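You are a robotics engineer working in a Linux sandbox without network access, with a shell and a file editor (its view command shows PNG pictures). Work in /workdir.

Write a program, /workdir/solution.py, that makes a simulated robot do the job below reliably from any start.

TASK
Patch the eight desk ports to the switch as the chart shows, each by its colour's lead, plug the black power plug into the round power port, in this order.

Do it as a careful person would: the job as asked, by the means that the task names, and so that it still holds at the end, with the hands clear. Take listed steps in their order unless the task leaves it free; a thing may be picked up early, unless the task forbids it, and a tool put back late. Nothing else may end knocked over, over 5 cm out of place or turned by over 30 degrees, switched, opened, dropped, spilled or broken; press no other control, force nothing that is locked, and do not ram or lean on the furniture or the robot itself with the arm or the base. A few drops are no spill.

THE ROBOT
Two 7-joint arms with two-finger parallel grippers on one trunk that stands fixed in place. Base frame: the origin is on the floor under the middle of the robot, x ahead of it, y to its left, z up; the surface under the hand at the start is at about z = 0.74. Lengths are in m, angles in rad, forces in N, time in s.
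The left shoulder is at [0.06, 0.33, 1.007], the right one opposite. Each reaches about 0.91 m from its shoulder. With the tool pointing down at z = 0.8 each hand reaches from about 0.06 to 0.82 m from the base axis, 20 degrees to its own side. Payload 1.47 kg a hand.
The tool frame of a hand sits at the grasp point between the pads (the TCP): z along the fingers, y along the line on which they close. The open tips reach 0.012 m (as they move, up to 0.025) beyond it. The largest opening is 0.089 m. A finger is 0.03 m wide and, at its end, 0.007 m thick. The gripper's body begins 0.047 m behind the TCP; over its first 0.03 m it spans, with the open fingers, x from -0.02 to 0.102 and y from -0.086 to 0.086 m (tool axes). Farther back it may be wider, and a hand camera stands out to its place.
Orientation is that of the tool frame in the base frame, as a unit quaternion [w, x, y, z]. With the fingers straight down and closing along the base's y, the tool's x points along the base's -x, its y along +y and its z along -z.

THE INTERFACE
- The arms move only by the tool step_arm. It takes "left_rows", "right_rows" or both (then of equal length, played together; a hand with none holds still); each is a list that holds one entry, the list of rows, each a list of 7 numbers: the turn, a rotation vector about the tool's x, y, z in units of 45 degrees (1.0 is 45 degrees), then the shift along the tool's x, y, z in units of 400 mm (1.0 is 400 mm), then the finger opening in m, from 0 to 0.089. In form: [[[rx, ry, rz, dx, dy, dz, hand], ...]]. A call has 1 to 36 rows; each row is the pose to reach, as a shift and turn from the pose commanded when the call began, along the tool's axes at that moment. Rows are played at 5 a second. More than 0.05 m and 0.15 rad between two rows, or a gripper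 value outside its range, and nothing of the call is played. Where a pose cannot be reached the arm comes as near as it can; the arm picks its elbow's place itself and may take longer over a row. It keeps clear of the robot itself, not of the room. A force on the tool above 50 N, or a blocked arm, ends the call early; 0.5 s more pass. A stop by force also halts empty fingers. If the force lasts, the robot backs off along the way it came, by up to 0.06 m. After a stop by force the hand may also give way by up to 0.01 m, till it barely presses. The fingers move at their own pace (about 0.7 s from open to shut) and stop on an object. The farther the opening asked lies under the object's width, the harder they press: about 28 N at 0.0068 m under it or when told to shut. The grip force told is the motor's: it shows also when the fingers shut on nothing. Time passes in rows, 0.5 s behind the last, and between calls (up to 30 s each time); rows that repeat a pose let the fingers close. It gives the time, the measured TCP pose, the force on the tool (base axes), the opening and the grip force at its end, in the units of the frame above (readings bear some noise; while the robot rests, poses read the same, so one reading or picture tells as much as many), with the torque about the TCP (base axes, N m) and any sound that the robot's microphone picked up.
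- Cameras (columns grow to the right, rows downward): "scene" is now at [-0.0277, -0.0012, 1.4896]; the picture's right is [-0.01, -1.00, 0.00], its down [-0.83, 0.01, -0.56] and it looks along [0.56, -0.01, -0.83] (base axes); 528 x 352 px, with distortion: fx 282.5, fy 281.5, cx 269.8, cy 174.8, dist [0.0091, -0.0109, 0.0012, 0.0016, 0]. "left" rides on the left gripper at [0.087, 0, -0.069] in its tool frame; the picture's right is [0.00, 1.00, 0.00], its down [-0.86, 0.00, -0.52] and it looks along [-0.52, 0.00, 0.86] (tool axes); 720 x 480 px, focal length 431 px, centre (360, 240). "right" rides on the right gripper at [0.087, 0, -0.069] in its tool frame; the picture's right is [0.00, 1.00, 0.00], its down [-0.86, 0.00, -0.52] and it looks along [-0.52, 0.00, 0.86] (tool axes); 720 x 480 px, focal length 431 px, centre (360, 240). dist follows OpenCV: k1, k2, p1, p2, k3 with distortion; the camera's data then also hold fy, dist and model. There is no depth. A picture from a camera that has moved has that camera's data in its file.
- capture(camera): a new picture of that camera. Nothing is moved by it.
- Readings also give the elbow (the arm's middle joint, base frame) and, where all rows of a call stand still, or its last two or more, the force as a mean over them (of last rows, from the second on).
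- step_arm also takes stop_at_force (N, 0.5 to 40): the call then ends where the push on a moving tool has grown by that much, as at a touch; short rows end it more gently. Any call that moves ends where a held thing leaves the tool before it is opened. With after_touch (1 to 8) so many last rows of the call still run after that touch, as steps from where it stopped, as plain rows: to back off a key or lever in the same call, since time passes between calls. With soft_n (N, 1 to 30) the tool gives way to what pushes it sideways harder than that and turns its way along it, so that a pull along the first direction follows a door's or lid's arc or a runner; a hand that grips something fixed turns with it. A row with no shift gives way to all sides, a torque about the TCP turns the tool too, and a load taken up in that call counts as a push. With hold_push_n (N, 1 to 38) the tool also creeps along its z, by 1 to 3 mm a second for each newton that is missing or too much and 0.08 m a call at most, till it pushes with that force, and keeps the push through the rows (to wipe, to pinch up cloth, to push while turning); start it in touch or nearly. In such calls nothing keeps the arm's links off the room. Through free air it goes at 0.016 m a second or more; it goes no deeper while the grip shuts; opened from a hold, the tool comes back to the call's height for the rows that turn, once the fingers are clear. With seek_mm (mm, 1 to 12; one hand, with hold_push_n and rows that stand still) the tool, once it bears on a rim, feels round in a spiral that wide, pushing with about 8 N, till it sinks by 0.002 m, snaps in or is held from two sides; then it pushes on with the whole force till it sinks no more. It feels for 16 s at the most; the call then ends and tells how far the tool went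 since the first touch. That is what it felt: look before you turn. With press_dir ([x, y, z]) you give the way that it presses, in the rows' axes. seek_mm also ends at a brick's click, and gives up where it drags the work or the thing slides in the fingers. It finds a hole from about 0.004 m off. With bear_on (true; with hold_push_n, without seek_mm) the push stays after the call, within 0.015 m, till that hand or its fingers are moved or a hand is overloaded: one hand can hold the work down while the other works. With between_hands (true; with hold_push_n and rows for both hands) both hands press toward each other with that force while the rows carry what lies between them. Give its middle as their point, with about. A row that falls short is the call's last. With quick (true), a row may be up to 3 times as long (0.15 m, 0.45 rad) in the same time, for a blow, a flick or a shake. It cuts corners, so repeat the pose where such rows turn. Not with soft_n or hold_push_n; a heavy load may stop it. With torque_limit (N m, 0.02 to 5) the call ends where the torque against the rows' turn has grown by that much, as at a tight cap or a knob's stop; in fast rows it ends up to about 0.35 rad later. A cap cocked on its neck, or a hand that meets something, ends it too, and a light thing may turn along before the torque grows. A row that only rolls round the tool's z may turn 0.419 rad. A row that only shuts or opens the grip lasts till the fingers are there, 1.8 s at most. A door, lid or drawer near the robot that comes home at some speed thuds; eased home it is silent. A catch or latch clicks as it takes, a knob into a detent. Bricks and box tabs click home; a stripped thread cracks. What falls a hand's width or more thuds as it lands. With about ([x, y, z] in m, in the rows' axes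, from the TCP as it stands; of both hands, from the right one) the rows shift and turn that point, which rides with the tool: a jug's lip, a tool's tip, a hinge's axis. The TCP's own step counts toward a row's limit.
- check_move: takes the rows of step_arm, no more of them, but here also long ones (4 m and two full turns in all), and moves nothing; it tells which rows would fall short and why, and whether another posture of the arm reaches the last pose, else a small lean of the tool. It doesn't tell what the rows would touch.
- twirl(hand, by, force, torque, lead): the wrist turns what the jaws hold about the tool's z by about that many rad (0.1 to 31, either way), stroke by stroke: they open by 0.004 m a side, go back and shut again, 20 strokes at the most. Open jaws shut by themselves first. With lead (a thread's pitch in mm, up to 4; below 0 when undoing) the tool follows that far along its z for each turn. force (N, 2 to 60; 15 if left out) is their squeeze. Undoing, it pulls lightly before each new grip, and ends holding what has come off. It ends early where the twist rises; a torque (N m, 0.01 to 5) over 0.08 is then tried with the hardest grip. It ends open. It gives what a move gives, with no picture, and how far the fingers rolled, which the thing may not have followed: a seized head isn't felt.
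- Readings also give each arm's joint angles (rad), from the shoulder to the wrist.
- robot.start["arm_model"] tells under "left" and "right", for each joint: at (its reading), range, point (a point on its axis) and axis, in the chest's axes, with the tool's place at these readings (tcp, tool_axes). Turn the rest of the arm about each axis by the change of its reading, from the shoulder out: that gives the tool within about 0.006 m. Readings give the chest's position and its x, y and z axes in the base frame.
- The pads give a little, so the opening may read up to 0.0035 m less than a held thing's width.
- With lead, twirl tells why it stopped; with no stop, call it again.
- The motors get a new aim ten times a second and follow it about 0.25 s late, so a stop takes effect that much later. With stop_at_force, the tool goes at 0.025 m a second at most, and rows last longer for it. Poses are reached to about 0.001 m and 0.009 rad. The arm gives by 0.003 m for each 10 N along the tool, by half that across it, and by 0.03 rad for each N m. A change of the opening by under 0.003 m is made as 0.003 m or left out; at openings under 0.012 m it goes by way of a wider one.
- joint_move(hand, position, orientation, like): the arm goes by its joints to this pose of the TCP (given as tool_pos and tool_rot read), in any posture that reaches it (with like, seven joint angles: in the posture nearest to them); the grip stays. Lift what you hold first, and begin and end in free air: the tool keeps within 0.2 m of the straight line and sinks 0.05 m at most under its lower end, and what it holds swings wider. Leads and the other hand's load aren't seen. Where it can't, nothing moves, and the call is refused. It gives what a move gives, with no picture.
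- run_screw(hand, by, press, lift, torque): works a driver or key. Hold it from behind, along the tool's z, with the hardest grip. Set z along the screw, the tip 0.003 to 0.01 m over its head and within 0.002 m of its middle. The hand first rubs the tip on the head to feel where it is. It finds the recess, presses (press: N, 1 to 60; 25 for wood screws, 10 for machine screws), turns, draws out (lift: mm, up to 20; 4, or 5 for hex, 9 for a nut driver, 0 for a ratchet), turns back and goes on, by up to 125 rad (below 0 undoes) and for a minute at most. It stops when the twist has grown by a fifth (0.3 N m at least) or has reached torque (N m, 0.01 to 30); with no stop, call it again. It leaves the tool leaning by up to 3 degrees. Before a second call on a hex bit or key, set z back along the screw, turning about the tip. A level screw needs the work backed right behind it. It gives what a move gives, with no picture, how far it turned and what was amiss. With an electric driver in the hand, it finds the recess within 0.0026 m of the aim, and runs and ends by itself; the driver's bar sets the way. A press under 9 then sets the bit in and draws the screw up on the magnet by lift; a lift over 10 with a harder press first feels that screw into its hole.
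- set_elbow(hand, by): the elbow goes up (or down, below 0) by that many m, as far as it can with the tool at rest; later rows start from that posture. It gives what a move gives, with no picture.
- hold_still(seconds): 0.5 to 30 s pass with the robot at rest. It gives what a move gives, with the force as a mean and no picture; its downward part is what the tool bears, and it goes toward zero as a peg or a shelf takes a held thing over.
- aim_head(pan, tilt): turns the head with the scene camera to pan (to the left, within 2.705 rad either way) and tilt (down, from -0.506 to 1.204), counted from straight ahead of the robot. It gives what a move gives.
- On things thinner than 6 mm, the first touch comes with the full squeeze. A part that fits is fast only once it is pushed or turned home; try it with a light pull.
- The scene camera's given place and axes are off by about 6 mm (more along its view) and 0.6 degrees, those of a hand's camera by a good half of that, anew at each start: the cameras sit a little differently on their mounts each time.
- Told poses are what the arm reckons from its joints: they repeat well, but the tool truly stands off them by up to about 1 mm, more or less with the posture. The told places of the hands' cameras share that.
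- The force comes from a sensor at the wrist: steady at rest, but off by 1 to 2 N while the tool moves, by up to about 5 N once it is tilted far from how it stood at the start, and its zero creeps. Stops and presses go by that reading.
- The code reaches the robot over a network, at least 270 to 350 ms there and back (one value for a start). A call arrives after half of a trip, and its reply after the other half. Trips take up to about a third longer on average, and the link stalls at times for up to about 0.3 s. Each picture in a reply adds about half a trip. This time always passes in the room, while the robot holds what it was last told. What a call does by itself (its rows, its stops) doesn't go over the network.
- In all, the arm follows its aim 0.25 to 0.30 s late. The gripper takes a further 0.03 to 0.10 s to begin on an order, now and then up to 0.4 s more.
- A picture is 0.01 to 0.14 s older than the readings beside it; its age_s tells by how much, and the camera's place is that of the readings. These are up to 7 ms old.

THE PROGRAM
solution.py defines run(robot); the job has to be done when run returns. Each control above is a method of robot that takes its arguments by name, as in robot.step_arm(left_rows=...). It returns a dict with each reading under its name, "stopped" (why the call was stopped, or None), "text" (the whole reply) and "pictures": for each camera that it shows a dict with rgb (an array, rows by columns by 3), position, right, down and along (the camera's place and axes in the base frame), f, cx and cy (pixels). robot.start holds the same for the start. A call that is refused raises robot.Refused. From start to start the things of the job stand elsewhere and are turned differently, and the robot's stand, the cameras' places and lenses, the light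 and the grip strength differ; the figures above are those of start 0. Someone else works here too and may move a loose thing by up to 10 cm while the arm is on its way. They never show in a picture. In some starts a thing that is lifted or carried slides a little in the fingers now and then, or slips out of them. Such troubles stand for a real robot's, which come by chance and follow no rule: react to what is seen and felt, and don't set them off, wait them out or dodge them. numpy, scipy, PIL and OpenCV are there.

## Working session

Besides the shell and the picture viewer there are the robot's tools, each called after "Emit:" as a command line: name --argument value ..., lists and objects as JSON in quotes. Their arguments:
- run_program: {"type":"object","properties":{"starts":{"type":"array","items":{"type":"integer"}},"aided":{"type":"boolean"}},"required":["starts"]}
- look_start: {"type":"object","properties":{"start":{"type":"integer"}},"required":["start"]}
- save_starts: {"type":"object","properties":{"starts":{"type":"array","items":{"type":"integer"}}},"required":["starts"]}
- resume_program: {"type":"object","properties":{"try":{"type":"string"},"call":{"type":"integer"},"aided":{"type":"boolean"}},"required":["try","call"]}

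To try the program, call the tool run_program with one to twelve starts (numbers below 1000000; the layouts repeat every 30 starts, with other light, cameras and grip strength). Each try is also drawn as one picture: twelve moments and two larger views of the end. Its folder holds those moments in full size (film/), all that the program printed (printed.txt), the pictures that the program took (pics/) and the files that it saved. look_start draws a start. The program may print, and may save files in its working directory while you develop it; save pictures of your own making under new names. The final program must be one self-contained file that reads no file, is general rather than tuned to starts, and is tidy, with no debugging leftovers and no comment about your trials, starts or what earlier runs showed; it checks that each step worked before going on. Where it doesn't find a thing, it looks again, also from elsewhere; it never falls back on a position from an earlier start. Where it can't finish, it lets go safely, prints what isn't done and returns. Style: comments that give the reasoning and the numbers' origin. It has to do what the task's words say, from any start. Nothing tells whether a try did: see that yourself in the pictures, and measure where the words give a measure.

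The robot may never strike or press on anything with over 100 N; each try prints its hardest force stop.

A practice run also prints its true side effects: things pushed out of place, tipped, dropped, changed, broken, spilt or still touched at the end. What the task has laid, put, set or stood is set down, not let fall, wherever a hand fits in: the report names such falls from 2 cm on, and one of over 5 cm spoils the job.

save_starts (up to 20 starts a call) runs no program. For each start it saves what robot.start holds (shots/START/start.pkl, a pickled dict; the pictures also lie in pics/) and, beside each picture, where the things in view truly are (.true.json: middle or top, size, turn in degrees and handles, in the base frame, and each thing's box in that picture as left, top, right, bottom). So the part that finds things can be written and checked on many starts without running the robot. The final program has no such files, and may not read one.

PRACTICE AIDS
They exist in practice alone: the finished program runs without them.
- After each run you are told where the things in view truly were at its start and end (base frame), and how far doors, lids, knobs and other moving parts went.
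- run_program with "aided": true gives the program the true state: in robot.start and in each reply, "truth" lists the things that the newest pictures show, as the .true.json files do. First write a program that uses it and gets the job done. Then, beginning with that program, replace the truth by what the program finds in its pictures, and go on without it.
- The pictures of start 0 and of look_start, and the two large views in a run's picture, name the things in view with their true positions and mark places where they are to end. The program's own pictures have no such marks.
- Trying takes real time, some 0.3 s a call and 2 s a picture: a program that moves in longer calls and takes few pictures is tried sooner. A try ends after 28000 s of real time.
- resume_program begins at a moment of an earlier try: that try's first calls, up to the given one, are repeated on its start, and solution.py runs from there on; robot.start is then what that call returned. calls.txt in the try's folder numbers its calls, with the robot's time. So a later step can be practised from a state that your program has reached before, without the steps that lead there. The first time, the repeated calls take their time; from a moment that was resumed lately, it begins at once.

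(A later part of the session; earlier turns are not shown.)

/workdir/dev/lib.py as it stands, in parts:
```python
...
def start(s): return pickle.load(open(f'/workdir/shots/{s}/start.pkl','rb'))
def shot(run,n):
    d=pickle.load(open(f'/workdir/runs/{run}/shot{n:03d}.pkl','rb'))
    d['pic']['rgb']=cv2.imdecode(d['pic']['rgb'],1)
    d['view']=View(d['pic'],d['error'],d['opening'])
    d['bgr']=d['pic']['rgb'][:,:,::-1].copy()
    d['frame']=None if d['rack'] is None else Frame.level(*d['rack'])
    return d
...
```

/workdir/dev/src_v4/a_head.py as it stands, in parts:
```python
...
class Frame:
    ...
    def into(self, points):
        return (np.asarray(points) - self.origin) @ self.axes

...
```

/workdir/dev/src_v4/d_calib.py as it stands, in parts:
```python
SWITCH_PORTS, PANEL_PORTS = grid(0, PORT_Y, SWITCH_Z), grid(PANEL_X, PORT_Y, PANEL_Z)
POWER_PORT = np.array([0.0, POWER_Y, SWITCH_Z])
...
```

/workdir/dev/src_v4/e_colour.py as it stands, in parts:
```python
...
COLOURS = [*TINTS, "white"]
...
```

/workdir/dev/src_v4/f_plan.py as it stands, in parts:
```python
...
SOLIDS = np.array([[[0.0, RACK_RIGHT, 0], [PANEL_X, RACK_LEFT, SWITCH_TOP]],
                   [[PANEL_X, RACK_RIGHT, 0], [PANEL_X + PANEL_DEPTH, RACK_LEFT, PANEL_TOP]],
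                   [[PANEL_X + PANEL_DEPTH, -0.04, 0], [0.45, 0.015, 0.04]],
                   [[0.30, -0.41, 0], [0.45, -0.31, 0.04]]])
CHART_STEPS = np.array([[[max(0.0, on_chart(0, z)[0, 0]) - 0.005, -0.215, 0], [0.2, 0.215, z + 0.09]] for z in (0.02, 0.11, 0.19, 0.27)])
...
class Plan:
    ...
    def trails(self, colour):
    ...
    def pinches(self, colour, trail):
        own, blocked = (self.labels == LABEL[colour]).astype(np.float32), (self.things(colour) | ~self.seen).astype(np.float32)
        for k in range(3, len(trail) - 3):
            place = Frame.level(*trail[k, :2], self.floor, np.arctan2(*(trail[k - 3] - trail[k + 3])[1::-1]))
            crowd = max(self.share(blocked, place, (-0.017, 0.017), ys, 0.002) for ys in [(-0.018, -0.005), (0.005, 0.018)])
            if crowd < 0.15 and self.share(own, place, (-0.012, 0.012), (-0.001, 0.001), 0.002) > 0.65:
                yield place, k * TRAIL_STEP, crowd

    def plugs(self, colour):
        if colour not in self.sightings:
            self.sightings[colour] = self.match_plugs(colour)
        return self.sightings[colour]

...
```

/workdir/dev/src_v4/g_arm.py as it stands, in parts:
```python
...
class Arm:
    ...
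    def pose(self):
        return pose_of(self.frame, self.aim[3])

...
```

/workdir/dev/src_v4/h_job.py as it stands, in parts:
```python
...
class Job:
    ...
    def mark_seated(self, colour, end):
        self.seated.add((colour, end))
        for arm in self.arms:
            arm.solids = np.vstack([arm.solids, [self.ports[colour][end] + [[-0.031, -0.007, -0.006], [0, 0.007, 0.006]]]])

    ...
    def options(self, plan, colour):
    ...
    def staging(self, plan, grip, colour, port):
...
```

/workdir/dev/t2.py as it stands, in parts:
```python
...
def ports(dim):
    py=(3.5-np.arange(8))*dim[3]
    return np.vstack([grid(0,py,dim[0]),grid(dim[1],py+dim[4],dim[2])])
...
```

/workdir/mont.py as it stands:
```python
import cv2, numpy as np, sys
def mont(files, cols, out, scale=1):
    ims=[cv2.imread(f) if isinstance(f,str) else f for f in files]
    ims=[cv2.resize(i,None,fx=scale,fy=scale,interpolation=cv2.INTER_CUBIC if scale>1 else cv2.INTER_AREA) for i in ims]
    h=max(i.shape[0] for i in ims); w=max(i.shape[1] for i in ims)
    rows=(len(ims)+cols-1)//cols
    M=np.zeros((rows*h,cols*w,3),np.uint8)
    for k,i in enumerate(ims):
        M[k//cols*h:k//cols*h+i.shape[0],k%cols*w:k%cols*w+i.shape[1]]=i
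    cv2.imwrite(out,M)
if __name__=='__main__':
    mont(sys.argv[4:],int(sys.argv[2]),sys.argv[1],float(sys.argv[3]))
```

```bash
cd /workdir; cat src/g_arm.py src/c_rack.py src/d_calib.py src/e_colour.py
```

```text
DOWN = np.diag([-1.0, 1.0, -1.0])
OPEN = 0.089
TRAVEL_Z = TABLE + 0.18
REST_JOINTS = [-0.75, -0.6, 0.0, 2.3, 0.0, 1.4, -2.7]


def stance(point, yaw=0.0, pitch=0.0, roll=0.0):
    return np.array([*point, yaw, pitch, roll], float)


def tool_frame(pose):
    return Frame(pose[:3], rot("z", pose[3]) @ rot("y", -pose[4]) @ rot("x", pose[5]) @ DOWN)


def pose_of(frame, near_yaw):
    yaw, lean, roll = Rotation.from_matrix(frame.axes @ DOWN).as_euler("ZYX")
    return stance(frame.origin, near_yaw + wrap(yaw - near_yaw), -lean, roll)


def shifted(pose, by):
    return pose + np.r_[by, 0, 0, 0]


def at_height(pose, z):
    return shifted(pose, (z - pose[2]) * UP)


@functools.lru_cache
def hand_points(opening):
    xs = [-0.015, 0.0, 0.015]
    reach = [(0.02, 0.008), (0.0, 0.014), (-0.02, 0.028), (-0.035, 0.045)]
    fingers = [grid(xs, np.outer([-1, 1], opening / 2 + np.array([0.002, out])).ravel(), z) for z, out in reach]
    body = grid([-0.02, 0.02], np.linspace(-0.078, 0.078, 9), [-0.047, -0.075])
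    camera = grid(np.linspace(0.03, 0.11, 5), [-0.025, 0.025], [-0.047, -0.075])
    ring = unit(np.arange(0, 2 * np.pi, np.pi / 8))
    wrist = [radius * ring + z * UP for radius, z in [(0.042, -0.08), (0.055, -0.11), (0.065, -0.18), (0.065, -0.25)]]
    return np.vstack([*fingers, body, camera, *wrist])


class Arm:
    def __init__(self, robot, name):
        self.robot, self.name = robot, name
        self.side = 1 if name == "left" else -1
        self.shoulder = np.array([0.06, 0.33 * self.side, 1.007])
        self.reading = robot.start
        self.aim = pose_of(self.frame, 0.0)
        self.opening = min(OPEN, self.width)
        self.error = np.zeros(6)
        self.rack = None
        self.solids = np.vstack([SOLIDS, CHART_STEPS + [0.18, 0.235, 0]])
        self.parked = False
        self.heard = ""
        self.drift = 0.0

    @property
    def frame(self):
        w, x, y, z = self.reading[self.name + "_tool_rot"]
        return Frame(self.reading[self.name + "_tool_pos"], Rotation.from_quat([x, y, z, w]).as_matrix())

    @property
    def pose(self):
        return pose_of(self.frame, self.aim[3])

    @property
    def width(self):
        return self.reading[self.name + "_gripper_width"]

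    @property
    def force(self):
        return np.array(self.reading[self.name + "_contact_force"])

    @property
    def empty(self):
        return self.width < 0.001

    def azimuth(self, point):
        return np.arctan2(*(point[:2] - self.shoulder[:2])[::-1])

    def bearing(self, pose):
        arm = tool_frame(pose).into(self.shoulder) + [0, 0, 0.247]
        stretch = np.hypot(arm[2], np.hypot(arm[0], arm[1]) - 0.076)
        rough = pose[3] - self.azimuth(pose)
        return stretch, self.side * (rough + wrap(np.arctan2(arm[1], arm[0]) - rough))

    def reaches(self, pose):
        stretch, turn = self.bearing(pose)
        swing = np.arccos(np.clip((0.351 ** 2 + stretch ** 2 - 0.298 ** 2) / (2 * 0.351 * stretch), -1, 1))
        return 0.15 < stretch < 0.635 and 0.1 - 0.6 * min(swing, 0.8) < turn < 6.05

    def strain(self, pose):
        turn = self.bearing(pose)[1]
        return 4 * max(0, 0.2 - turn) + 0.15 * max(0, turn - 3.3) + max(0, -self.side * pose[1])

    @property
    def contorted(self):
        return abs(self.reading[self.name + "_joint angles"][2]) > 1.2

    def at(self, point, yaw=0.0, pitch=0.0, roll=0.0):
        return stance(self.rack.out(point), self.rack.yaw + yaw, pitch, roll)

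    def clears(self, pose, opening, between_plugs=False):
        hand = hand_points(opening)
        points = self.rack.into(tool_frame(pose).out(hand))[:, None] + np.array([0, 0.012, 0.03])[:, None, None, None] * UP
        inside = ((points > self.solids[:, 0] - 0.004) & (points < self.solids[:, 1] + 0.004)).all(-1).any(0)
        if between_plugs:
            inside[hand[:, 2] > -0.04, len(SOLIDS) + len(CHART_STEPS):] = False
        return not inside.any()

    def can_follow(self, *ways):
        poses = self.path(ways, 0.5, 1.0)
        answer = self.robot.check_move(**{self.name + "_rows": [self.rows(poses, self.opening)]})
        note("   check", answer["text"][:200])  # DEBUG
        return "would fall short" not in answer["text"]

    def rows(self, poses, opening):
        base = tool_frame(self.aim).inverse()
        moves = [base * tool_frame(p) for p in poses]
        return [[*(Rotation.from_matrix(m.axes).as_rotvec() / (np.pi / 4)).tolist(), *(m.origin / 0.4).tolist(), float(opening)]
                for m in moves]

    def play(self, poses, opening=None, **options):
        self.opening = self.opening if opening is None else opening
        self.parked = False
        for first in range(0, len(poses), 36):
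            part = poses[first:first + 36]
            self.reading = self.robot.step_arm(**{self.name + "_rows": [self.rows(part, self.opening)]}, **options)
            self.aim = part[-1]
            self.heard += str(self.reading.get("heard") or "")
            trace(self)  # DEBUG
            miss = self.pose - self.aim
            give = np.linalg.norm(self.force) / 1100
            short = np.linalg.norm(miss[:3]) > 0.006 + give or np.abs(miss[3:]).max() > 0.07 + give
            if self.reading["stopped"] or short:
                self.aim = self.pose
                return False
        return True

    def path(self, ways, step, turn=0.13):
        poses, here = [], self.aim
        for way in ways:
            if way is not ways[-1] and np.abs(way - here).max() < 1e-4:
                continue
            count = max(1, int(np.ceil(max(np.linalg.norm(way[:3] - here[:3]) / step, np.abs(way[3:] - here[3:]).sum() / turn))))
            poses += [here + (way - here) * k / count for k in range(1, count + 1)]
            here = way
        return poses

    def move(self, *ways, step=0.04, opening=None, **options):
        return self.play(self.path(ways, step), opening, **options)

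    def settle(self, pose):
        miss = self.pose - pose
        if np.abs(miss[:3]).max() > 0.0006 or np.abs(miss[3:]).max() > 0.012:
            self.aim = self.pose
            self.move(pose)

    def jaws(self, opening):
        self.play([self.aim], opening)

    def ways_to(self, pose):
        top = max(TRAVEL_Z, min(self.aim[2], pose[2]))
        return [at_height(self.aim, max(top, self.aim[2])), at_height(pose, max(top, pose[2])), pose]

    def travel(self, pose, opening=OPEN):
        self.aim = self.pose
        if self.move(*self.ways_to(pose), opening=opening):
            return True
        self.park()
        return self.move(*self.ways_to(pose), opening=opening)

    def park(self):
        if self.parked:
            return
        rest = stance([0.27, 0.56 * self.side, 1.05], 1.2 * self.side)
        x, y, z, w = Rotation.from_matrix(tool_frame(rest).axes).as_quat()
        self.aim = self.pose
        nearer = max(0.0, np.linalg.norm(self.aim[:2] - self.shoulder[:2]) - 0.55) * unit(self.azimuth(self.aim))
        clear = at_height(self.aim, max(self.aim[2], 0.9))
        for ways in ([clear, at_height(shifted(clear, -nearer), 1.0)], [(clear + rest) / 2], [rest]):
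            self.move(*ways)
            try:
                self.reading = self.robot.joint_move(hand=self.name, position=rest[:3].tolist(), orientation=[w, x, y, z], like=REST_JOINTS)
            except self.robot.Refused:
                note("   !refused")  # DEBUG
                continue
            self.aim = rest
            break
        self.parked = True
        trace(self)  # DEBUG

    def look(self):
        reply = self.robot.capture(camera=self.name)
        view = View(reply["pictures"][self.name], self.error, self.width)
        record(self, reply, view)  # DEBUG
        return view


def match_model(view, points, light, shifts, yaws, blur):
    image = cv2.GaussianBlur(view.log, (0, 0), blur)
    best = (-1.0, None)
    for yaw in yaws:
        pixels = view.project(shifts[:, None] + points @ rot("z", yaw).T)
        seen, value = sample(view.free, pixels) > 0.99, sample(image, pixels)
        count = np.maximum(seen.sum(1, keepdims=True), 1)
        a = (value - (value * seen).sum(1, keepdims=True) / count) * seen
        b = (light - (light * seen).sum(1, keepdims=True) / count) * seen
        score = (a * b).sum(1) / np.sqrt(((a * a).sum(1) + 0.01 * count[:, 0]) * (b * b).sum(1) + 1e-9)
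        score *= np.minimum(1, seen.mean(1) / 0.8)
        k = score.argmax()
        if score[k] > best[0]:
            best = (score[k], Frame.level(*shifts[k], yaw))
    return best


def rough_rack(view):
    ys = np.linspace(RACK_RIGHT + 0.012, RACK_LEFT - 0.012, 12)
    dark = np.vstack([grid([0.012, 0.05, 0.088], ys, SWITCH_TOP), grid(0, ys, 0.012)])
    ends = [RACK_RIGHT - 0.03, RACK_LEFT + 0.03]
    light = np.vstack([grid([-0.015, -0.035], ys, 0), grid(PANEL_X + 0.015, ys, PANEL_TOP), grid(PANEL_X, ys, 0.066),
                       grid(np.linspace(0.0, 0.1, 5), ends, SWITCH_TOP)])
    level = np.r_[np.zeros(len(dark)), np.ones(len(light))]
    shifts = grid(np.arange(0.35, 0.80, 0.008), np.arange(-0.45, 0.45, 0.008), TABLE)
    return match_model(view, np.vstack([dark, light]), level, shifts, np.arange(-0.3, 0.31, 0.06), 1.2)


def fine_rack(view, near):
    dark, light = [], []
    for y in PORT_Y:
        dark += [grid(0, y + np.array([-0.003, 0.003]), SWITCH_Z), grid(0, y + np.array([-0.015, 0.015]), SWITCH_Z),
                 grid(0, y, SWITCH_Z - 0.014), grid(PANEL_X, y + np.array([-0.003, 0.003]), PANEL_Z)]
        light += [grid(0, y + np.array([-0.009, 0.009]), SWITCH_Z), grid(0, y, SWITCH_Z + np.array([-0.007, 0.007])),
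                  grid(PANEL_X, y, PANEL_Z - 0.02)]
    dark.append(grid(0, np.r_[PORT_Y[0] + np.array([0.021, 0.03, 0.039]), PORT_Y[7] - np.array([0.021, 0.03, 0.05])], SWITCH_Z))
    dark, light = np.vstack(dark), np.vstack(light)
    level = np.r_[np.zeros(len(dark)), np.ones(len(light))]
    for span, rise, step, turn in ((0.036, 0.012, 0.003, 0.025), (0.004, 0.004, 0.001, 0.006)):
        around = np.arange(-span, span + 1e-6, step)
        shifts = near.origin + grid(around, around, np.arange(-rise, rise + 1e-6, step))
        score, near = match_model(view, np.vstack([dark, light]), level, shifts, near.yaw + turn * np.arange(-3, 4), 1.2)
    return score, near


def on_chart(ys, zs):
    points = grid(0.0, ys, zs)
    points[:, 0] = (points[:, 2] - 0.094) * 0.58
    return points


CHART_PITCH = 0.0424
CHART_Y = (3.5 - np.arange(8)) * CHART_PITCH - 0.02
CHART_SQUARES = on_chart(CHART_Y, 0.153)


def find_chart(view, rack):
    gaps = np.r_[CHART_Y[0] + np.array([0.06, 0.04]), CHART_Y[0] + (0.5 - np.arange(9)) * CHART_PITCH]
    dark = on_chart(gaps, [0.112, 0.147, 0.160])
    light = np.vstack([on_chart(gaps, [0.099, 0.177]), on_chart([-0.207, 0.205], [0.12, 0.14, 0.16]), CHART_SQUARES])
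    level = np.r_[np.zeros(len(dark)), np.ones(len(light) - 8), np.full(8, 0.6)]
    near = rack * Frame.level(0.24, 0.23, 0, 0)
    for span, step, turn in ((0.12, 0.004, 0.02), (0.006, 0.001, 0.005)):
        around = np.arange(-span, span + 1e-6, step)
        score, near = match_model(view, np.vstack([dark, light]), level, near.origin + grid(around, around, 0),
                                  near.yaw + turn * np.arange(-3, 4), 1.0)
    return score, near


SWITCH_PORTS, PANEL_PORTS = grid(0, PORT_Y, SWITCH_Z), grid(PANEL_X, PORT_Y, PANEL_Z)
POWER_PORT = np.array([0.0, POWER_Y, SWITCH_Z])
HOLE = np.array([0.0065, 0.0045])


def sight_port(view, rack, port, search):
    step = 0.00025
    ray = rack.into(view.pose.origin) - port
    if -ray[0] < 0.3 * np.linalg.norm(ray):
        return None
    margin = round(search / step)
    ys, zs = (np.arange(-n, n + 1) * step for n in np.round((HOLE + 0.002) / step) + margin)
    pixels = view.project(rack.out(port + np.stack(np.broadcast_arrays(0, ys, zs[:, None]), -1)))
    model = (np.abs(ys[margin:-margin]) > HOLE[0]) | (np.abs(zs[margin:-margin, None]) > HOLE[1])
    model = cv2.GaussianBlur(model.astype(np.float32), (0, 0), 1.5)
    score = cv2.matchTemplate(sample(np.sqrt(view.rgb.max(2)), pixels), model, cv2.TM_CCOEFF_NORMED)
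    row, col = np.unravel_index(score.argmax(), score.shape)
    if score[row, col] < 0.8 or not (0 < row < 2 * margin and 0 < col < 2 * margin):
        return None
    if sample(view.free, pixels[row:row + model.shape[0], col:col + model.shape[1]]).min() < 0.99:
        return None
    peak = [(a - c) / (a - 2 * b + c) / 2 for a, b, c in (score[row, col - 1:col + 2], score[row - 1:row + 2, col])]
    return port + np.array([0, col - margin + peak[0], row - margin + peak[1]]) * step


def calibrate(views, rack):
    error = np.zeros(6)
    for count, search in [(k + 1, 0.012) for k in range(len(views))] + [(len(views), 0.003)]:
        sightings = []
        for view in views[:count]:
            view.pose = view.told * nudge(error)
            for port in np.vstack([SWITCH_PORTS, PANEL_PORTS]):
                seen = sight_port(view, rack, port, search)
                if seen is not None:
                    sightings.append((view, port, view.project(rack.out(seen))))
        if len(sightings) < 5 * count:
            return None

        def misses(x):
            place, mount = Frame.level(*x[:4]), nudge(x[4:])
            pixels = [view.project(place.out(port), view.told * mount) - pixel for view, port, pixel in sightings]
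            return np.r_[np.ravel(pixels), (x[2] - TABLE) / 0.0005, x[4:7] / 0.005, x[7:] / 0.01]

        fit = least_squares(misses, np.r_[rack.origin, rack.yaw, error], loss="soft_l1", f_scale=0.5, x_scale=0.001)
        rack, error = Frame.level(*fit.x[:4]), fit.x[4:]
    for view in views:
        view.pose = view.told * nudge(error)
    score, again = fine_rack(views[0], rack)
    return (rack, error) if score > 0.7 and np.linalg.norm(again.origin - rack.origin) < 0.01 else None


TINTS = {"red": (2, 0.73), "orange": (25, 0.81), "yellow": (46, 0.82), "green": (131, 0.60),
         "blue": (224, 0.71), "purple": (275, 0.51), "pink": (330, 0.42)}
COLOURS = [*TINTS, "white"]
LABEL = {name: k + 1 for k, name in enumerate([*COLOURS, "black"])}


def tint_labels(balanced):
    hue, saturation, value = cv2.split(cv2.cvtColor(balanced.astype(np.float32), cv2.COLOR_RGB2HSV))
    hues, full = np.array(list(TINTS.values())).T
    apart = np.abs((np.arange(361)[:, None] - hues + 180) % 360 - 180)
    nearest = apart.argmin(1)[hue.astype(int)]
    tinted = (saturation > 0.55 * full[nearest]) & (saturation * value > 0.2) & (apart.min(1)[hue.astype(int)] < 22)
    return np.where(tinted, nearest + 1, 0).astype(np.uint8)


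def name_swatches(colours, grey):
    hue, saturation, _ = cv2.cvtColor((colours / grey).astype(np.float32)[None], cv2.COLOR_RGB2HSV)[0].T
    seen = saturation * np.exp(1j * np.radians(hue))
    known = np.array([s * np.exp(1j * np.radians(h)) for h, s in TINTS.values()] + [0])
    cost = np.abs(seen[:, None] - known)
    rows, cols = linear_sum_assignment(cost)
    return [COLOURS[k] for k in cols], cost[rows, cols].max()


def read_swatches(sights, centres, spread):
    colours = []
    for centre in centres:
        found = []
        for view, frame in sights:
            pixels = view.project(frame.out(centre + spread))
            found += list(sample(view.rgb, pixels)[sample(view.free, pixels) > 0.99] / np.median(view.rgb, axis=(0, 1)))
        if not found:
            return None, 1.0
        colours.append(np.median(found, axis=0))
    return name_swatches(np.array(colours), 1.0)
```

```bash
cd /workdir; cat sh2.py sum.sh tr.sh dev/lib.py dev/t22.py dev/dbg.py; ls runs | tail -40; python3 sh2.py 3 0.8 123:72 73 74 124:121 122 123
```

```text
import sys
exec(open('/workdir/dev/lib.py').read())
cols=int(sys.argv[1]); scale=float(sys.argv[2]); ims=[]; run=None
for a in sys.argv[3:]:
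    if ':' in a:
        run,a=a.split(':'); run=sorted(glob.glob(f'/workdir/runs/*_start{run}/shot020.pkl'))[-1].split('/')[-2] if '_' not in run else run
    crop=a.endswith('c'); n=int(a.rstrip('c'))
    im=shot(run,n)['bgr'][::-1,::-1].copy()
    im=np.clip(im*min(2.0,150/np.median(im)),0,255).astype(np.uint8)
    if crop: im=cv2.resize(im[100:340,180:540],None,fx=2,fy=2,interpolation=cv2.INTER_CUBIC)
    cv2.putText(im,run.split('start')[1]+':'+str(n),(5,30),0,1,(0,255,255),2); ims.append(im)
mont(ims,cols,'/workdir/v/a.png',scale)
#!/bin/bash
# sum.sh run... : attempts that were not plain successes
python3 - "$@" <<'P'
import sys,re
for run in sys.argv[1:]:
    print('#####',run); line=''; shots=[]; good=[]
    def flush():
        global good
        if not line: return
        if re.search(r'direct. p\S+ SNAP( short)?$',line) and 'POP' not in line and 'SLIP' not in line and '!' not in line: good.append(line.split()[0][:2]+line.split()[1]); return
        if good: print('  ok:',' '.join(good)); good=[]
        print(line, 's%d-%d'%(shots[0],shots[-1]) if shots else '')
    for l in open(f'/workdir/runs/{run}/trace.txt'):
        l=l.strip()
        if l.startswith('=='):
            flush(); p=l.split(); cur=f'{p[1]} {p[2]} t={float(p[3]):.0f}'; line=cur; shots=[]
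        elif l.startswith('shot'): shots.append(int(l.split()[1]))
        elif not line:
            if l.startswith('!'): print(l)
        elif l.startswith('grip'): line+=' | '+l.split()[1][0]+' '+' '.join(l[l.index('cost')+5:].split())
        elif l.startswith('probe'): line+=' p'+re.findall(r'\[ *(\S+)',l)[0]
        elif l.startswith('width') and 'odd' in l: line+=' ODD'+l.split()[1]
        elif l.startswith('check') and 'would fall short' in l: line+=' CANT'
        elif l.startswith('tipping'): line+=' tip'
        elif l.startswith('square'): line+=' sq'+l.split()[2][3:]
        elif l.startswith('shake'): line+=' sh'+l.split()[1]
        elif l.startswith('regrip'): line+=' REGRIP'
        elif l.startswith('caught'): line+=' wig'
        elif l.startswith('slip') and (float(l.split()[-1])>=0.1 or float(l.split()[-2])<=0.45): line+=' SLIP'+re.sub(r' +',' ',l[5:])
        elif l.startswith(('not taken','lost','no grip','!')): line+=' '+l.upper()[:40]
        elif l[:4] in('l t=','r t='):
            if 'snap' in l: line+=' SNAP'
            if 'pop' in l: line+=' POP'
            if 'left the tool' in l: line+=' LEFT'
            elif 'stopped in' in l: line+=' stop'
            m=re.search(r'miss=(\S+)/(\S+)',l)
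            if float(m[1])>18 or float(m[2])>0.07: line+=' short'
    flush()
P
#!/bin/bash
# tr.sh run from to : compact trace
sed -n "/$2/,/$3/p" runs/$1/trace.txt | sed -E 's/ q=\[[^]]*\]//; s/, /,/g; s/np.float64//g; s/^ +//' | cut -c1-${4:-150}
import glob, pickle, json, sys, time
sys.path.insert(0,'/workdir')
from mont import mont
exec(''.join(open(f).read() for f in sorted(glob.glob('/workdir/src/*.py'))))
np.set_printoptions(precision=4,suppress=True,linewidth=160)
def loadpic(f):
    if f.endswith('.pkl'):
        return list(pickle.load(open(f,'rb'))['pictures'].values())[0]
    p=json.load(open(f[:-4]+'.json')); p['rgb']=cv2.imread(f)[:,:,::-1].copy(); return p
def start(s): return pickle.load(open(f'/workdir/shots/{s}/start.pkl','rb'))
def shot(run,n):
    d=pickle.load(open(f'/workdir/runs/{run}/shot{n:03d}.pkl','rb'))
    d['pic']['rgb']=cv2.imdecode(d['pic']['rgb'],1)
    d['view']=View(d['pic'],d['error'],d['opening'])
    d['bgr']=d['pic']['rgb'][:,:,::-1].copy()
    d['frame']=None if d['rack'] is None else Frame.level(*d['rack'])
    return d
def startshots(starts=range(30)):
    for s in starts:
        st=start(s); rack=rough_rack(View(st['pictures']['scene']))[1]
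        rack=Frame.level(round(rack.origin[0]/0.05+0.15)*0.05,round((rack.origin[1]-0.015)/0.05)*0.05+0.015,TABLE,0)
        for h in ('left','right'):
            t=json.load(open(f'/workdir/shots/{s}/pics/000_{h}.true.json'))['things']
            yield dict(name=f's{s}{h[0]}',view=View(st['pictures'][h],opening=0.089),truth=t,frame=rack,pic=st['pictures'][h],opening=0.089,error=np.zeros(6))
PAL=np.array([[90,90,90],[0,0,255],[0,128,255],[0,255,255],[0,200,0],[255,80,0],[200,0,140],[200,140,255],[255,255,255],[0,0,0]],np.uint8)
def draw(plan,colours=None,labels=False,crop=True):
    im=np.clip(plan.rgb[:,:,::-1]*140,0,255).astype(np.uint8)
    if labels: im=PAL[plan.labels]
    im=np.ascontiguousarray(im); im[~plan.seen]//=2
    for c in colours if colours is not None else LABEL:
        for p in plan.plugs(c):
            q=plan.cells(p.place.out([[-0.013,-0.009,0.006],[0.01,-0.009,0.006],[0.023,0,0.006],[0.01,0.009,0.006],[-0.013,0.009,0.006]]))
            cv2.polylines(im,[np.round(q*16).astype(np.int32)],True,(255,255,0),1,cv2.LINE_AA,4)
            plan.txt=getattr(plan,'txt',[])+[(q[2],'%s%d'%(c[0],p.score*100))]
    im=im[::-1,::-1].copy()
    for q,t in getattr(plan,'txt',[]): cv2.putText(im,t,(int(im.shape[1]-q[0])-12,int(im.shape[0]-q[1])-3),0,0.35,(0,255,255),1)
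    plan.txt=[]
    if crop and plan.seen.any():
        r,c=np.nonzero(plan.seen[::-1,::-1]); im=im[r.min():r.max(),c.min():c.max()]
    return im
exec(open('/workdir/dev/lib.py').read())
run=sys.argv[1]; ims=[]
for n in map(int,sys.argv[2:]):
    d=shot(run,n); plan=Plan(d['view'],d['frame'],SOLIDS)
    print(n,{c:{k:round(float(v),1) for k,v in plan.lying_on(c).items() if v>0.5} for c in COLOURS if plan.trails(c)})
    ims.append(draw(plan)); ims.append(draw(plan,labels=True))
mont(ims,4,'v/a.png',0.9)


import pickle
LOG = open("trace.txt", "w")
SHOTS = []
def note(*a):
    print(*a, file=LOG, flush=True)
def trace(arm):
    r = arm.reading
    miss = arm.pose - arm.aim
    p = arm.pose.copy()
    if arm.rack is not None: p[:3] = arm.rack.into(p[:3])
    note(f"    {arm.name[0]} t={r['clock']} p={p.round(4).tolist()} miss={np.linalg.norm(miss[:3]) * 1000:.1f}/{np.abs(miss[3:]).max():.3f} F={arm.force.tolist()} w={arm.width} q={np.round(r[arm.name + '_joint angles'], 2).tolist()} {r.get('heard', '')} {r['stopped'] or ''}")
def record(arm, reply, view):
    t = reply.get("truth")
    view.truth = t.get("things", t) if isinstance(t, dict) else t
    pic = dict(reply["pictures"][arm.name])
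    pic["rgb"] = cv2.imencode(".png", pic["rgb"])[1]
    n = len(SHOTS); SHOTS.append(0)
    note(f"    shot {n}")
    pickle.dump(dict(pic=pic, hand=arm.name, opening=arm.width, error=arm.error, truth=view.truth, pose=arm.pose,
                     rack=None if arm.rack is None else np.r_[arm.rack.origin, arm.rack.yaw]), open(f"shot{n:03d}.pkl", "wb"))
_run = run
def run(robot):
    import traceback
    try:
        _run(robot)
    except Exception:
        note("!crash", traceback.format_exc())
        print("CRASH", traceback.format_exc()[-300:])
016_start53
017_start54
017_start55
017_start56
017_start57
017_start71
017_start73
017_start74
017_start75
017_start78
017_start79
017_start81
017_start83
018_start71
019_start79
020_start74
021_start101
021_start103
021_start104
021_start105
021_start108
021_start109
021_start111
021_start113
021_start116
021_start117
021_start58
021_start59
022_start121
022_start122
022_start123
022_start124
022_start125
022_start126
022_start127
022_start128
022_start129
022_start130
022_start139
022_start149
```

View /workdir/v/a.png

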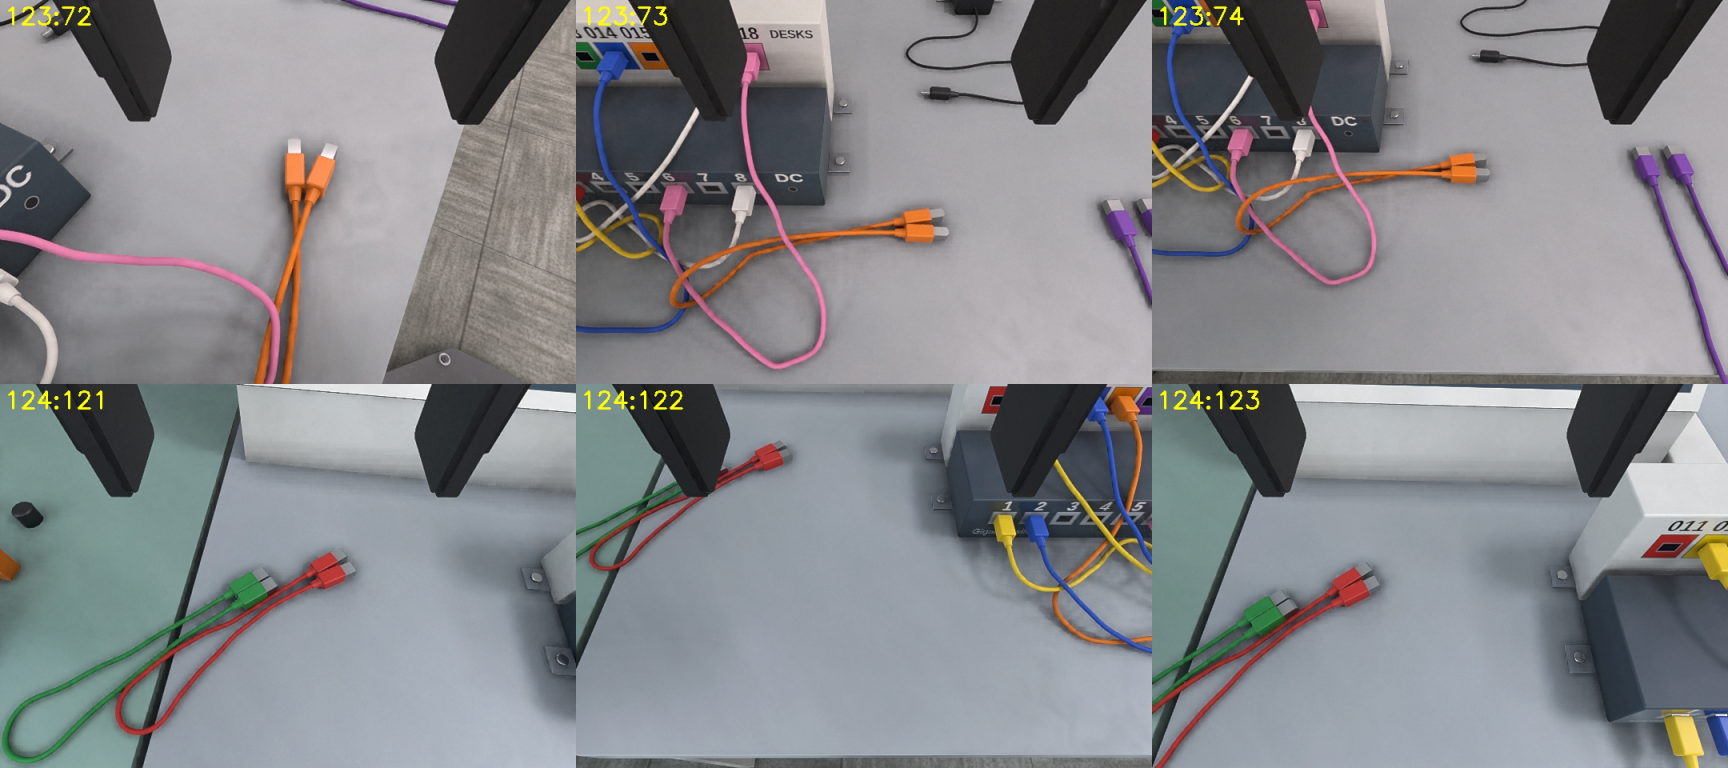

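```bash
cd /workdir; ./tr.sh 022_start123 "shot 72" "shot 78" 160 | grep -v "t=" ; echo; ./tr.sh 022_start124 "shot 120" "shot 124" 160 | grep -v "t="
```

```text
shot 72

== orange 0 837.5
shot 73
shot 74
shot 75
plug [-0.016 -0.258  0.   ] -1.39 0.79 (0.0,0.0025)
grip right [ 0.532 -0.08   0.767 -1.39   0.     0.   ] cost 0.12 direct0  
spot [ 0.055 -0.285  0.   ] -1.39
shot 76
plug [-0.013 -0.257  0.   ] -1.33 0.69 None
plug [-0.029 -0.259  0.   ] -1.6 0.67 None
not taken
== orange 0 857.0
shot 77
shot 78

shot 120
probe 0 0 [-4.2  0.1  2.1]
== green 0 1184.0
shot 121
shot 122
shot 123
plug [0.093 0.426 0.   ] -0.86 0.67 None
no grip
== green 0 1197.6
shot 124
```

```bash
cd /workdir; python3 dev/t22.py 022_start124 121 123 73 74 >/dev/null; ./tr.sh 022_start124 "shot 72" "shot 84" 160 | grep -v "t="; ./tr.sh 022_start123 "shot 76" "shot 90" 160 | grep -v "t="
```

```text
shot 72
probe 0 0 [-6.5 -0.8  2.4]
== red 0 809.4
shot 73
shot 74
shot 75
shot 76
plug [0.104 0.348 0.   ] -2.58 0.67 (0.0,0.0052)
grip left [0.614 0.17  0.77  0.554 0.    0.   ] cost 0.59 direct0  
spot [-0.02   0.255 -0.   ] -2.58
shot 77
plug [0.123 0.353 0.   ] -0.88 0.66 None
not taken
== red 0 835.6
shot 78
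shot 79
shot 80
shot 81
plug [0.105 0.346 0.   ] -2.52 0.68 (0.0,0.0052)
grip right [ 0.61   0.165  0.771 -2.522 -0.15   0.   ] cost 1.77 direct0  
spot [-0.02   0.255 -0.   ] -2.52
shot 82
plug [0.123 0.351 0.   ] -0.92 0.66 None
plug [0.111 0.344 0.   ] -0.99 0.66 None
not taken
== red 0 866.1
shot 83
shot 84
shot 76
plug [-0.013 -0.257  0.   ] -1.33 0.69 None
plug [-0.029 -0.259  0.   ] -1.6 0.67 None
not taken
== orange 0 857.0
shot 77
shot 78
shot 79
plug [-0.016 -0.258  0.   ] -1.39 0.79 (0.0,0.0025)
grip left [ 0.533 -0.082  0.767  1.754  0.     0.   ] cost 1.55 direct0  
spot [ 0.055 -0.285  0.   ] -1.39
shot 80
plug [-0.016 -0.254  0.   ] -1.37 0.67 None
not taken
== orange 0 882.8
shot 81
shot 82
shot 83
plug [-0.015 -0.258  0.   ] -1.37 0.69 (0.0,0.0052)
grip left [ 0.534 -0.082  0.77   1.774  0.     0.   ] cost 3.56 direct1  
spot [-0.015 -0.258  0.   ] -1.37
shot 84
not taken
== orange 0 914.5
shot 85
shot 86
shot 87
plug [-0.016 -0.258  0.   ] -1.41 0.81 (0.0,0.0025)
grip right [ 0.532 -0.08   0.767 -4.552  0.     0.   ] cost 3.76 direct0  
spot [ 0.055 -0.285  0.   ] -1.41
shot 88
plug [-0.016 -0.257  0.   ] -1.37 0.66 None
not taken
== purple 0 953.9
shot 89
plug [-0.018 -0.438  0.   ] 0.04 0.87 (0.0,0.0025)
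plug [-0.017 -0.47   0.   ] 0.06 0.86 (0.0,0.0025)
grip right [ 0.521 -0.271  0.767 -3.099  0.     0.   ] cost 0.57 direct0  
spot [-0.02 -0.39 -0.  ] 0.04
shot 90
```

View /workdir/v/a.png

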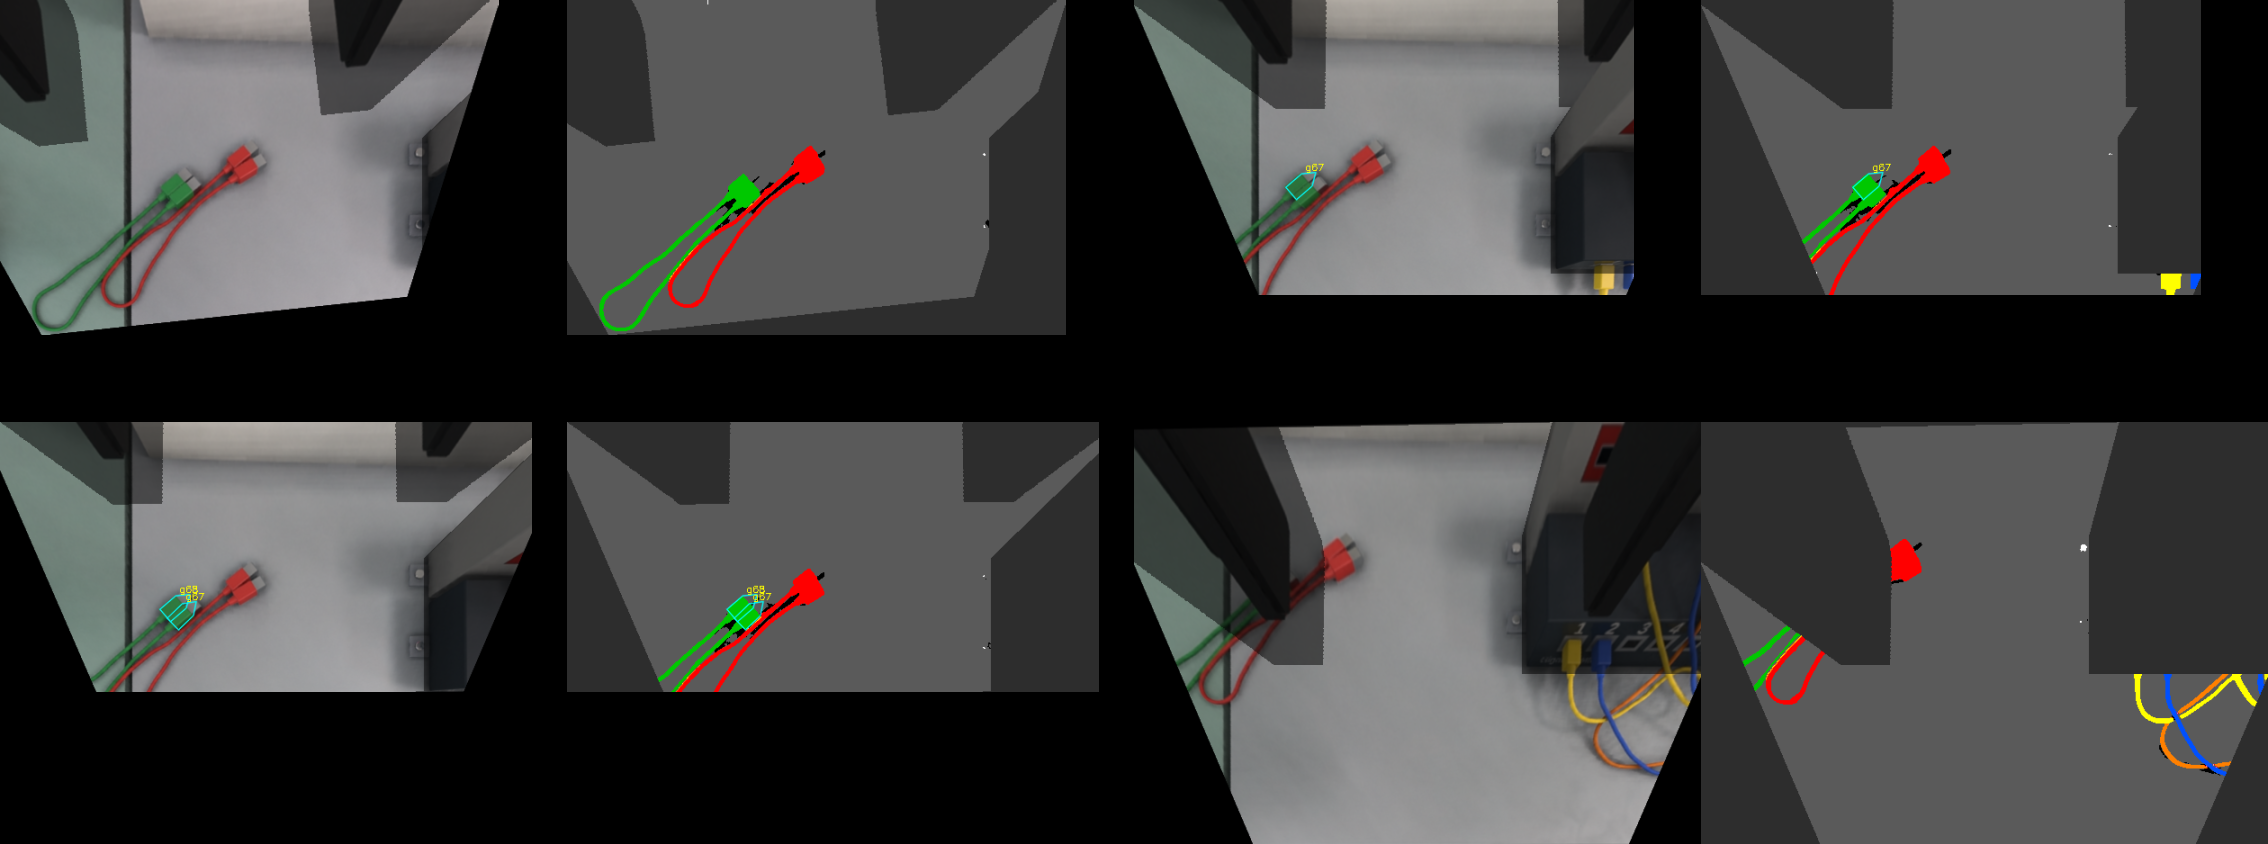

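```bash
cd /workdir; cat > dev/off.py <<'E'
exec(open('/workdir/dev/lib.py').read())
def note(*a): print(*a) if VERB else None
VERB=False
class Stub:
    class Refused(Exception): pass
    def __init__(s): s.start=start(0)
DESK=['red','yellow','green','blue','orange','purple','white','pink']; SW=['yellow','blue','red','green','purple','pink','orange','white']
def offjob(d, seated=()):
    job=Job(Stub())
    for a in job.arms:
        a.rack=d['frame']; a.solids=np.vstack([SOLIDS, CHART_STEPS+[0.24,0.235,0]])
    job.ports={c:[SWITCH_PORTS[SW.index(c)],PANEL_PORTS[DESK.index(c)]] for c in COLOURS}; job.ports['black']=[POWER_PORT]
    for c,e in seated: job.mark_seated(c,e)
    return job
E
cat > dev/o1.py <<'E'
exec(open('/workdir/dev/off.py').read())
run,colour,n,w=sys.argv[1],sys.argv[2],int(sys.argv[3]),int(sys.argv[4])
d=shot(run,n); job=offjob(d); plan=Plan(d['view'],d['frame'],job.arms[0].solids)
dw=shot(run,w); wide=Plan(dw['view'],dw['frame'],job.arms[0].solids)
job.where[colour]=np.mean(np.vstack(plan.trails(colour)),0)[:2]
print([ (p.place.origin,p.place.yaw,p.score) for p in plan.plugs(colour)])
for t in plan.trails(colour): print('trail',len(t),t[0],t[-1],[(round(f,3),round(float(c),2)) for _,f,c in plan.pinches(colour,t)])
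ops=sorted(job.options(plan,colour),key=lambda g:g.cost)
print(len(ops))
for g in ops[:12]:
    port=job.ports[colour][0]
    sp=[job.staging(p,g,colour,port) for p in (plan,wide)]
    print(g.arm.name,round(g.cost,2),g.on_cable,g.direct,g.arm.rack.into(g.pose[:3]),g.pose[3:],[None if s is None else s.origin for s in sp])
E
python3 dev/o1.py 022_start124 green 121 122;python3 dev/o1.py 022_start124 green 123 122;  python3 dev/o1.py 022_start123 orange 75 74; python3 sh2.py 4 0.6 124:14 15 33 37 41 45 50 56
```

```text
[]
trail 219 [0.0151 0.4909 0.002 ] [0.08   0.4159 0.002 ] [(0.012, 0.04), (0.016, 0.05), (0.02, 0.09), (0.024, 0.13), (0.056, 0.11), (0.06, 0.05), (0.064, 0.0), (0.068, 0.0), (0.072, 0.0), (0.076, 0.01), (0.08, 0.06), (0.16, 0.04), (0.164, 0.0), (0.168, 0.0), (0.172, 0.0), (0.176, 0.0), (0.18, 0.0), (0.184, 0.0), (0.188, 0.0), (0.192, 0.0), (0.196, 0.0), (0.2, 0.0), (0.204, 0.0), (0.208, 0.0), (0.212, 0.0), (0.216, 0.0), (0.22, 0.0), (0.224, 0.0), (0.228, 0.02), (0.232, 0.04), (0.236, 0.07), (0.24, 0.1), (0.244, 0.13), (0.484, 0.13), (0.488, 0.1), (0.492, 0.07), (0.496, 0.05), (0.5, 0.04), (0.504, 0.05), (0.508, 0.08), (0.512, 0.13), (0.544, 0.11), (0.548, 0.04), (0.552, 0.0), (0.556, 0.0), (0.56, 0.0), (0.564, 0.01), (0.568, 0.07), (0.648, 0.04), (0.652, 0.0), (0.656, 0.0), (0.66, 0.0), (0.664, 0.0), (0.668, 0.0), (0.672, 0.0), (0.676, 0.0), (0.68, 0.0), (0.684, 0.0), (0.688, 0.0), (0.692, 0.0), (0.696, 0.0), (0.7, 0.0), (0.704, 0.0), (0.708, 0.0), (0.712, 0.0), (0.716, 0.02), (0.72, 0.05), (0.724, 0.07), (0.728, 0.1), (0.732, 0.14)]
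trail 219 [0.0433 0.464  0.002 ] [0.087  0.4356 0.002 ] [(0.036, 0.13), (0.04, 0.1), (0.044, 0.07), (0.048, 0.05), (0.052, 0.03), (0.056, 0.05), (0.06, 0.1), (0.064, 0.14), (0.092, 0.15), (0.096, 0.1), (0.1, 0.03), (0.104, 0.0), (0.108, 0.0), (0.112, 0.0), (0.116, 0.02), (0.12, 0.09), (0.196, 0.15), (0.2, 0.02), (0.204, 0.0), (0.208, 0.0), (0.212, 0.0), (0.216, 0.0), (0.22, 0.0), (0.224, 0.0), (0.228, 0.0), (0.232, 0.0), (0.236, 0.0), (0.24, 0.0), (0.244, 0.0), (0.248, 0.0), (0.252, 0.0), (0.256, 0.0), (0.26, 0.0), (0.264, 0.0), (0.268, 0.02), (0.272, 0.04), (0.276, 0.07), (0.28, 0.11), (0.284, 0.14), (0.524, 0.12), (0.528, 0.09), (0.532, 0.07), (0.536, 0.05), (0.54, 0.03), (0.544, 0.05), (0.548, 0.09), (0.552, 0.14), (0.58, 0.15), (0.584, 0.1), (0.588, 0.04), (0.592, 0.0), (0.596, 0.0), (0.6, 0.0), (0.604, 0.02), (0.608, 0.09), (0.684, 0.14), (0.688, 0.02), (0.692, 0.0), (0.696, 0.0), (0.7, 0.0), (0.704, 0.0), (0.708, 0.0), (0.712, 0.0), (0.716, 0.0), (0.72, 0.0), (0.724, 0.0), (0.728, 0.0), (0.732, 0.0), (0.736, 0.0), (0.74, 0.0), (0.744, 0.0), (0.748, 0.0), (0.752, 0.01), (0.756, 0.02), (0.76, 0.05), (0.764, 0.08), (0.768, 0.11)]
48
left 6.35 True False [-0.039   0.532   0.0248] [2.5456 0.     0.    ] [array([0.025, 0.375, 0.   ]), array([-0.035,  0.345, -0.   ])]
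left 6.38 True False [0.0067 0.5298 0.0248] [5.3203 0.     0.    ] [array([0.04, 0.36, 0.  ]), array([-0.005,  0.315, -0.   ])]
left 6.38 True False [0.0067 0.5298 0.0248] [2.1787 0.     0.    ] [array([0.04, 0.36, 0.  ]), array([-0.005,  0.315, -0.   ])]
left 6.4 True False [-0.039   0.532   0.0248] [5.6872 0.     0.    ] [array([0.025, 0.375, 0.   ]), array([-0.035,  0.345, -0.   ])]
left 6.43 True False [-0.0366  0.5302  0.0248] [2.5456 0.     0.    ] [array([0.025, 0.36 , 0.   ]), array([-0.02,  0.33, -0.  ])]
left 6.46 True False [-0.0006  0.5393  0.0248] [2.2287 0.     0.    ] [array([0.04, 0.36, 0.  ]), array([-0.005,  0.315, -0.   ])]
left 6.46 True False [-0.0006  0.5393  0.0248] [5.3703 0.     0.    ] [array([0.04, 0.36, 0.  ]), array([-0.005,  0.315, -0.   ])]
left 6.48 True False [0.0059 0.4986 0.0248] [2.4623 0.     0.    ] [array([0.025, 0.375, 0.   ]), array([-0.035,  0.345, -0.   ])]
left 6.48 True False [-0.0366  0.5302  0.0248] [5.6872 0.     0.    ] [array([0.025, 0.36 , 0.   ]), array([-0.02,  0.33, -0.  ])]
left 6.52 True False [0.0051 0.4992 0.0248] [2.4706 0.     0.    ] [array([0.025, 0.36 , 0.   ]), array([-0.02,  0.33, -0.  ])]
left 6.53 True False [0.0059 0.4986 0.0248] [5.6039 0.     0.    ] [array([0.025, 0.375, 0.   ]), array([-0.035,  0.345, -0.   ])]
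left 6.53 True False [0.006  0.5304 0.0248] [5.3203 0.     0.    ] [array([0.025, 0.315, 0.   ]), array([0.025, 0.315, 0.   ])]
[(array([0.093, 0.426, 0.   ]), np.float64(-0.8631853071795856), 0.6727984547615051)]
trail 55 [0.0355 0.4951 0.002 ] [0.0178 0.4897 0.002 ] []
trail 55 [0.019  0.4885 0.002 ] [0.0338 0.497  0.002 ] []
0
[(array([-0.016, -0.258,  0.   ]), np.float64(-1.3931853071795859), 0.7890458703041077)]
trail 14 [-0.0114 -0.2619  0.002 ] [-0.0237 -0.2115  0.002 ] []
trail 15 [-0.0108 -0.2633  0.002 ] [-0.024  -0.2091  0.002 ] []
trail 15 [-0.0113 -0.2635  0.002 ] [-0.0237 -0.211   0.002 ] []
49
right 0.22 False True [-0.0179 -0.2472  0.027 ] [-1.3905  0.      0.    ] [array([ 0.04 , -0.285,  0.   ]), array([-0.065, -0.27 , -0.   ])]
left 0.45 False True [-0.0179 -0.2472  0.027 ] [1.7511 0.     0.    ] [array([ 0.04 , -0.285,  0.   ]), array([-0.065, -0.27 , -0.   ])]
right 0.46 False True [-0.0183 -0.2452  0.0279] [-1.3905  0.08    0.    ] [array([ 0.04 , -0.285,  0.   ]), array([-0.065, -0.27 , -0.   ])]
right 0.46 False True [-0.0176 -0.2491  0.0279] [-1.3905 -0.08    0.    ] [array([ 0.04 , -0.285,  0.   ]), array([-0.065, -0.27 , -0.   ])]
right 0.52 False True [-0.0184 -0.2448  0.0281] [-1.3905  0.1     0.    ] [array([ 0.04 , -0.285,  0.   ]), array([-0.065, -0.27 , -0.   ])]
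right 0.52 False True [-0.0175 -0.2496  0.0281] [-1.3905 -0.1     0.    ] [array([ 0.04 , -0.285,  0.   ]), array([-0.065, -0.27 , -0.   ])]
right 0.67 False True [-0.0186 -0.2436  0.0285] [-1.3905  0.15    0.    ] [array([ 0.04 , -0.315,  0.   ]), array([-0.065, -0.27 , -0.   ])]
right 0.67 False True [-0.0173 -0.2508  0.0285] [-1.3905 -0.15    0.    ] [array([ 0.04 , -0.285,  0.   ]), array([-0.065, -0.27 , -0.   ])]
left 0.69 False True [-0.0176 -0.2491  0.0279] [1.7511 0.08   0.    ] [array([ 0.04 , -0.285,  0.   ]), array([-0.065, -0.27 , -0.   ])]
left 0.69 False True [-0.0183 -0.2452  0.0279] [ 1.7511 -0.08    0.    ] [array([ 0.04 , -0.285,  0.   ]), array([-0.065, -0.27 , -0.   ])]
left 0.75 False True [-0.0175 -0.2496  0.0281] [1.7511 0.1    0.    ] [array([ 0.04 , -0.285,  0.   ]), array([-0.065, -0.27 , -0.   ])]
left 0.75 False True [-0.0184 -0.2448  0.0281] [ 1.7511 -0.1     0.    ] [array([ 0.04 , -0.285,  0.   ]), array([-0.065, -0.27 , -0.   ])]
```

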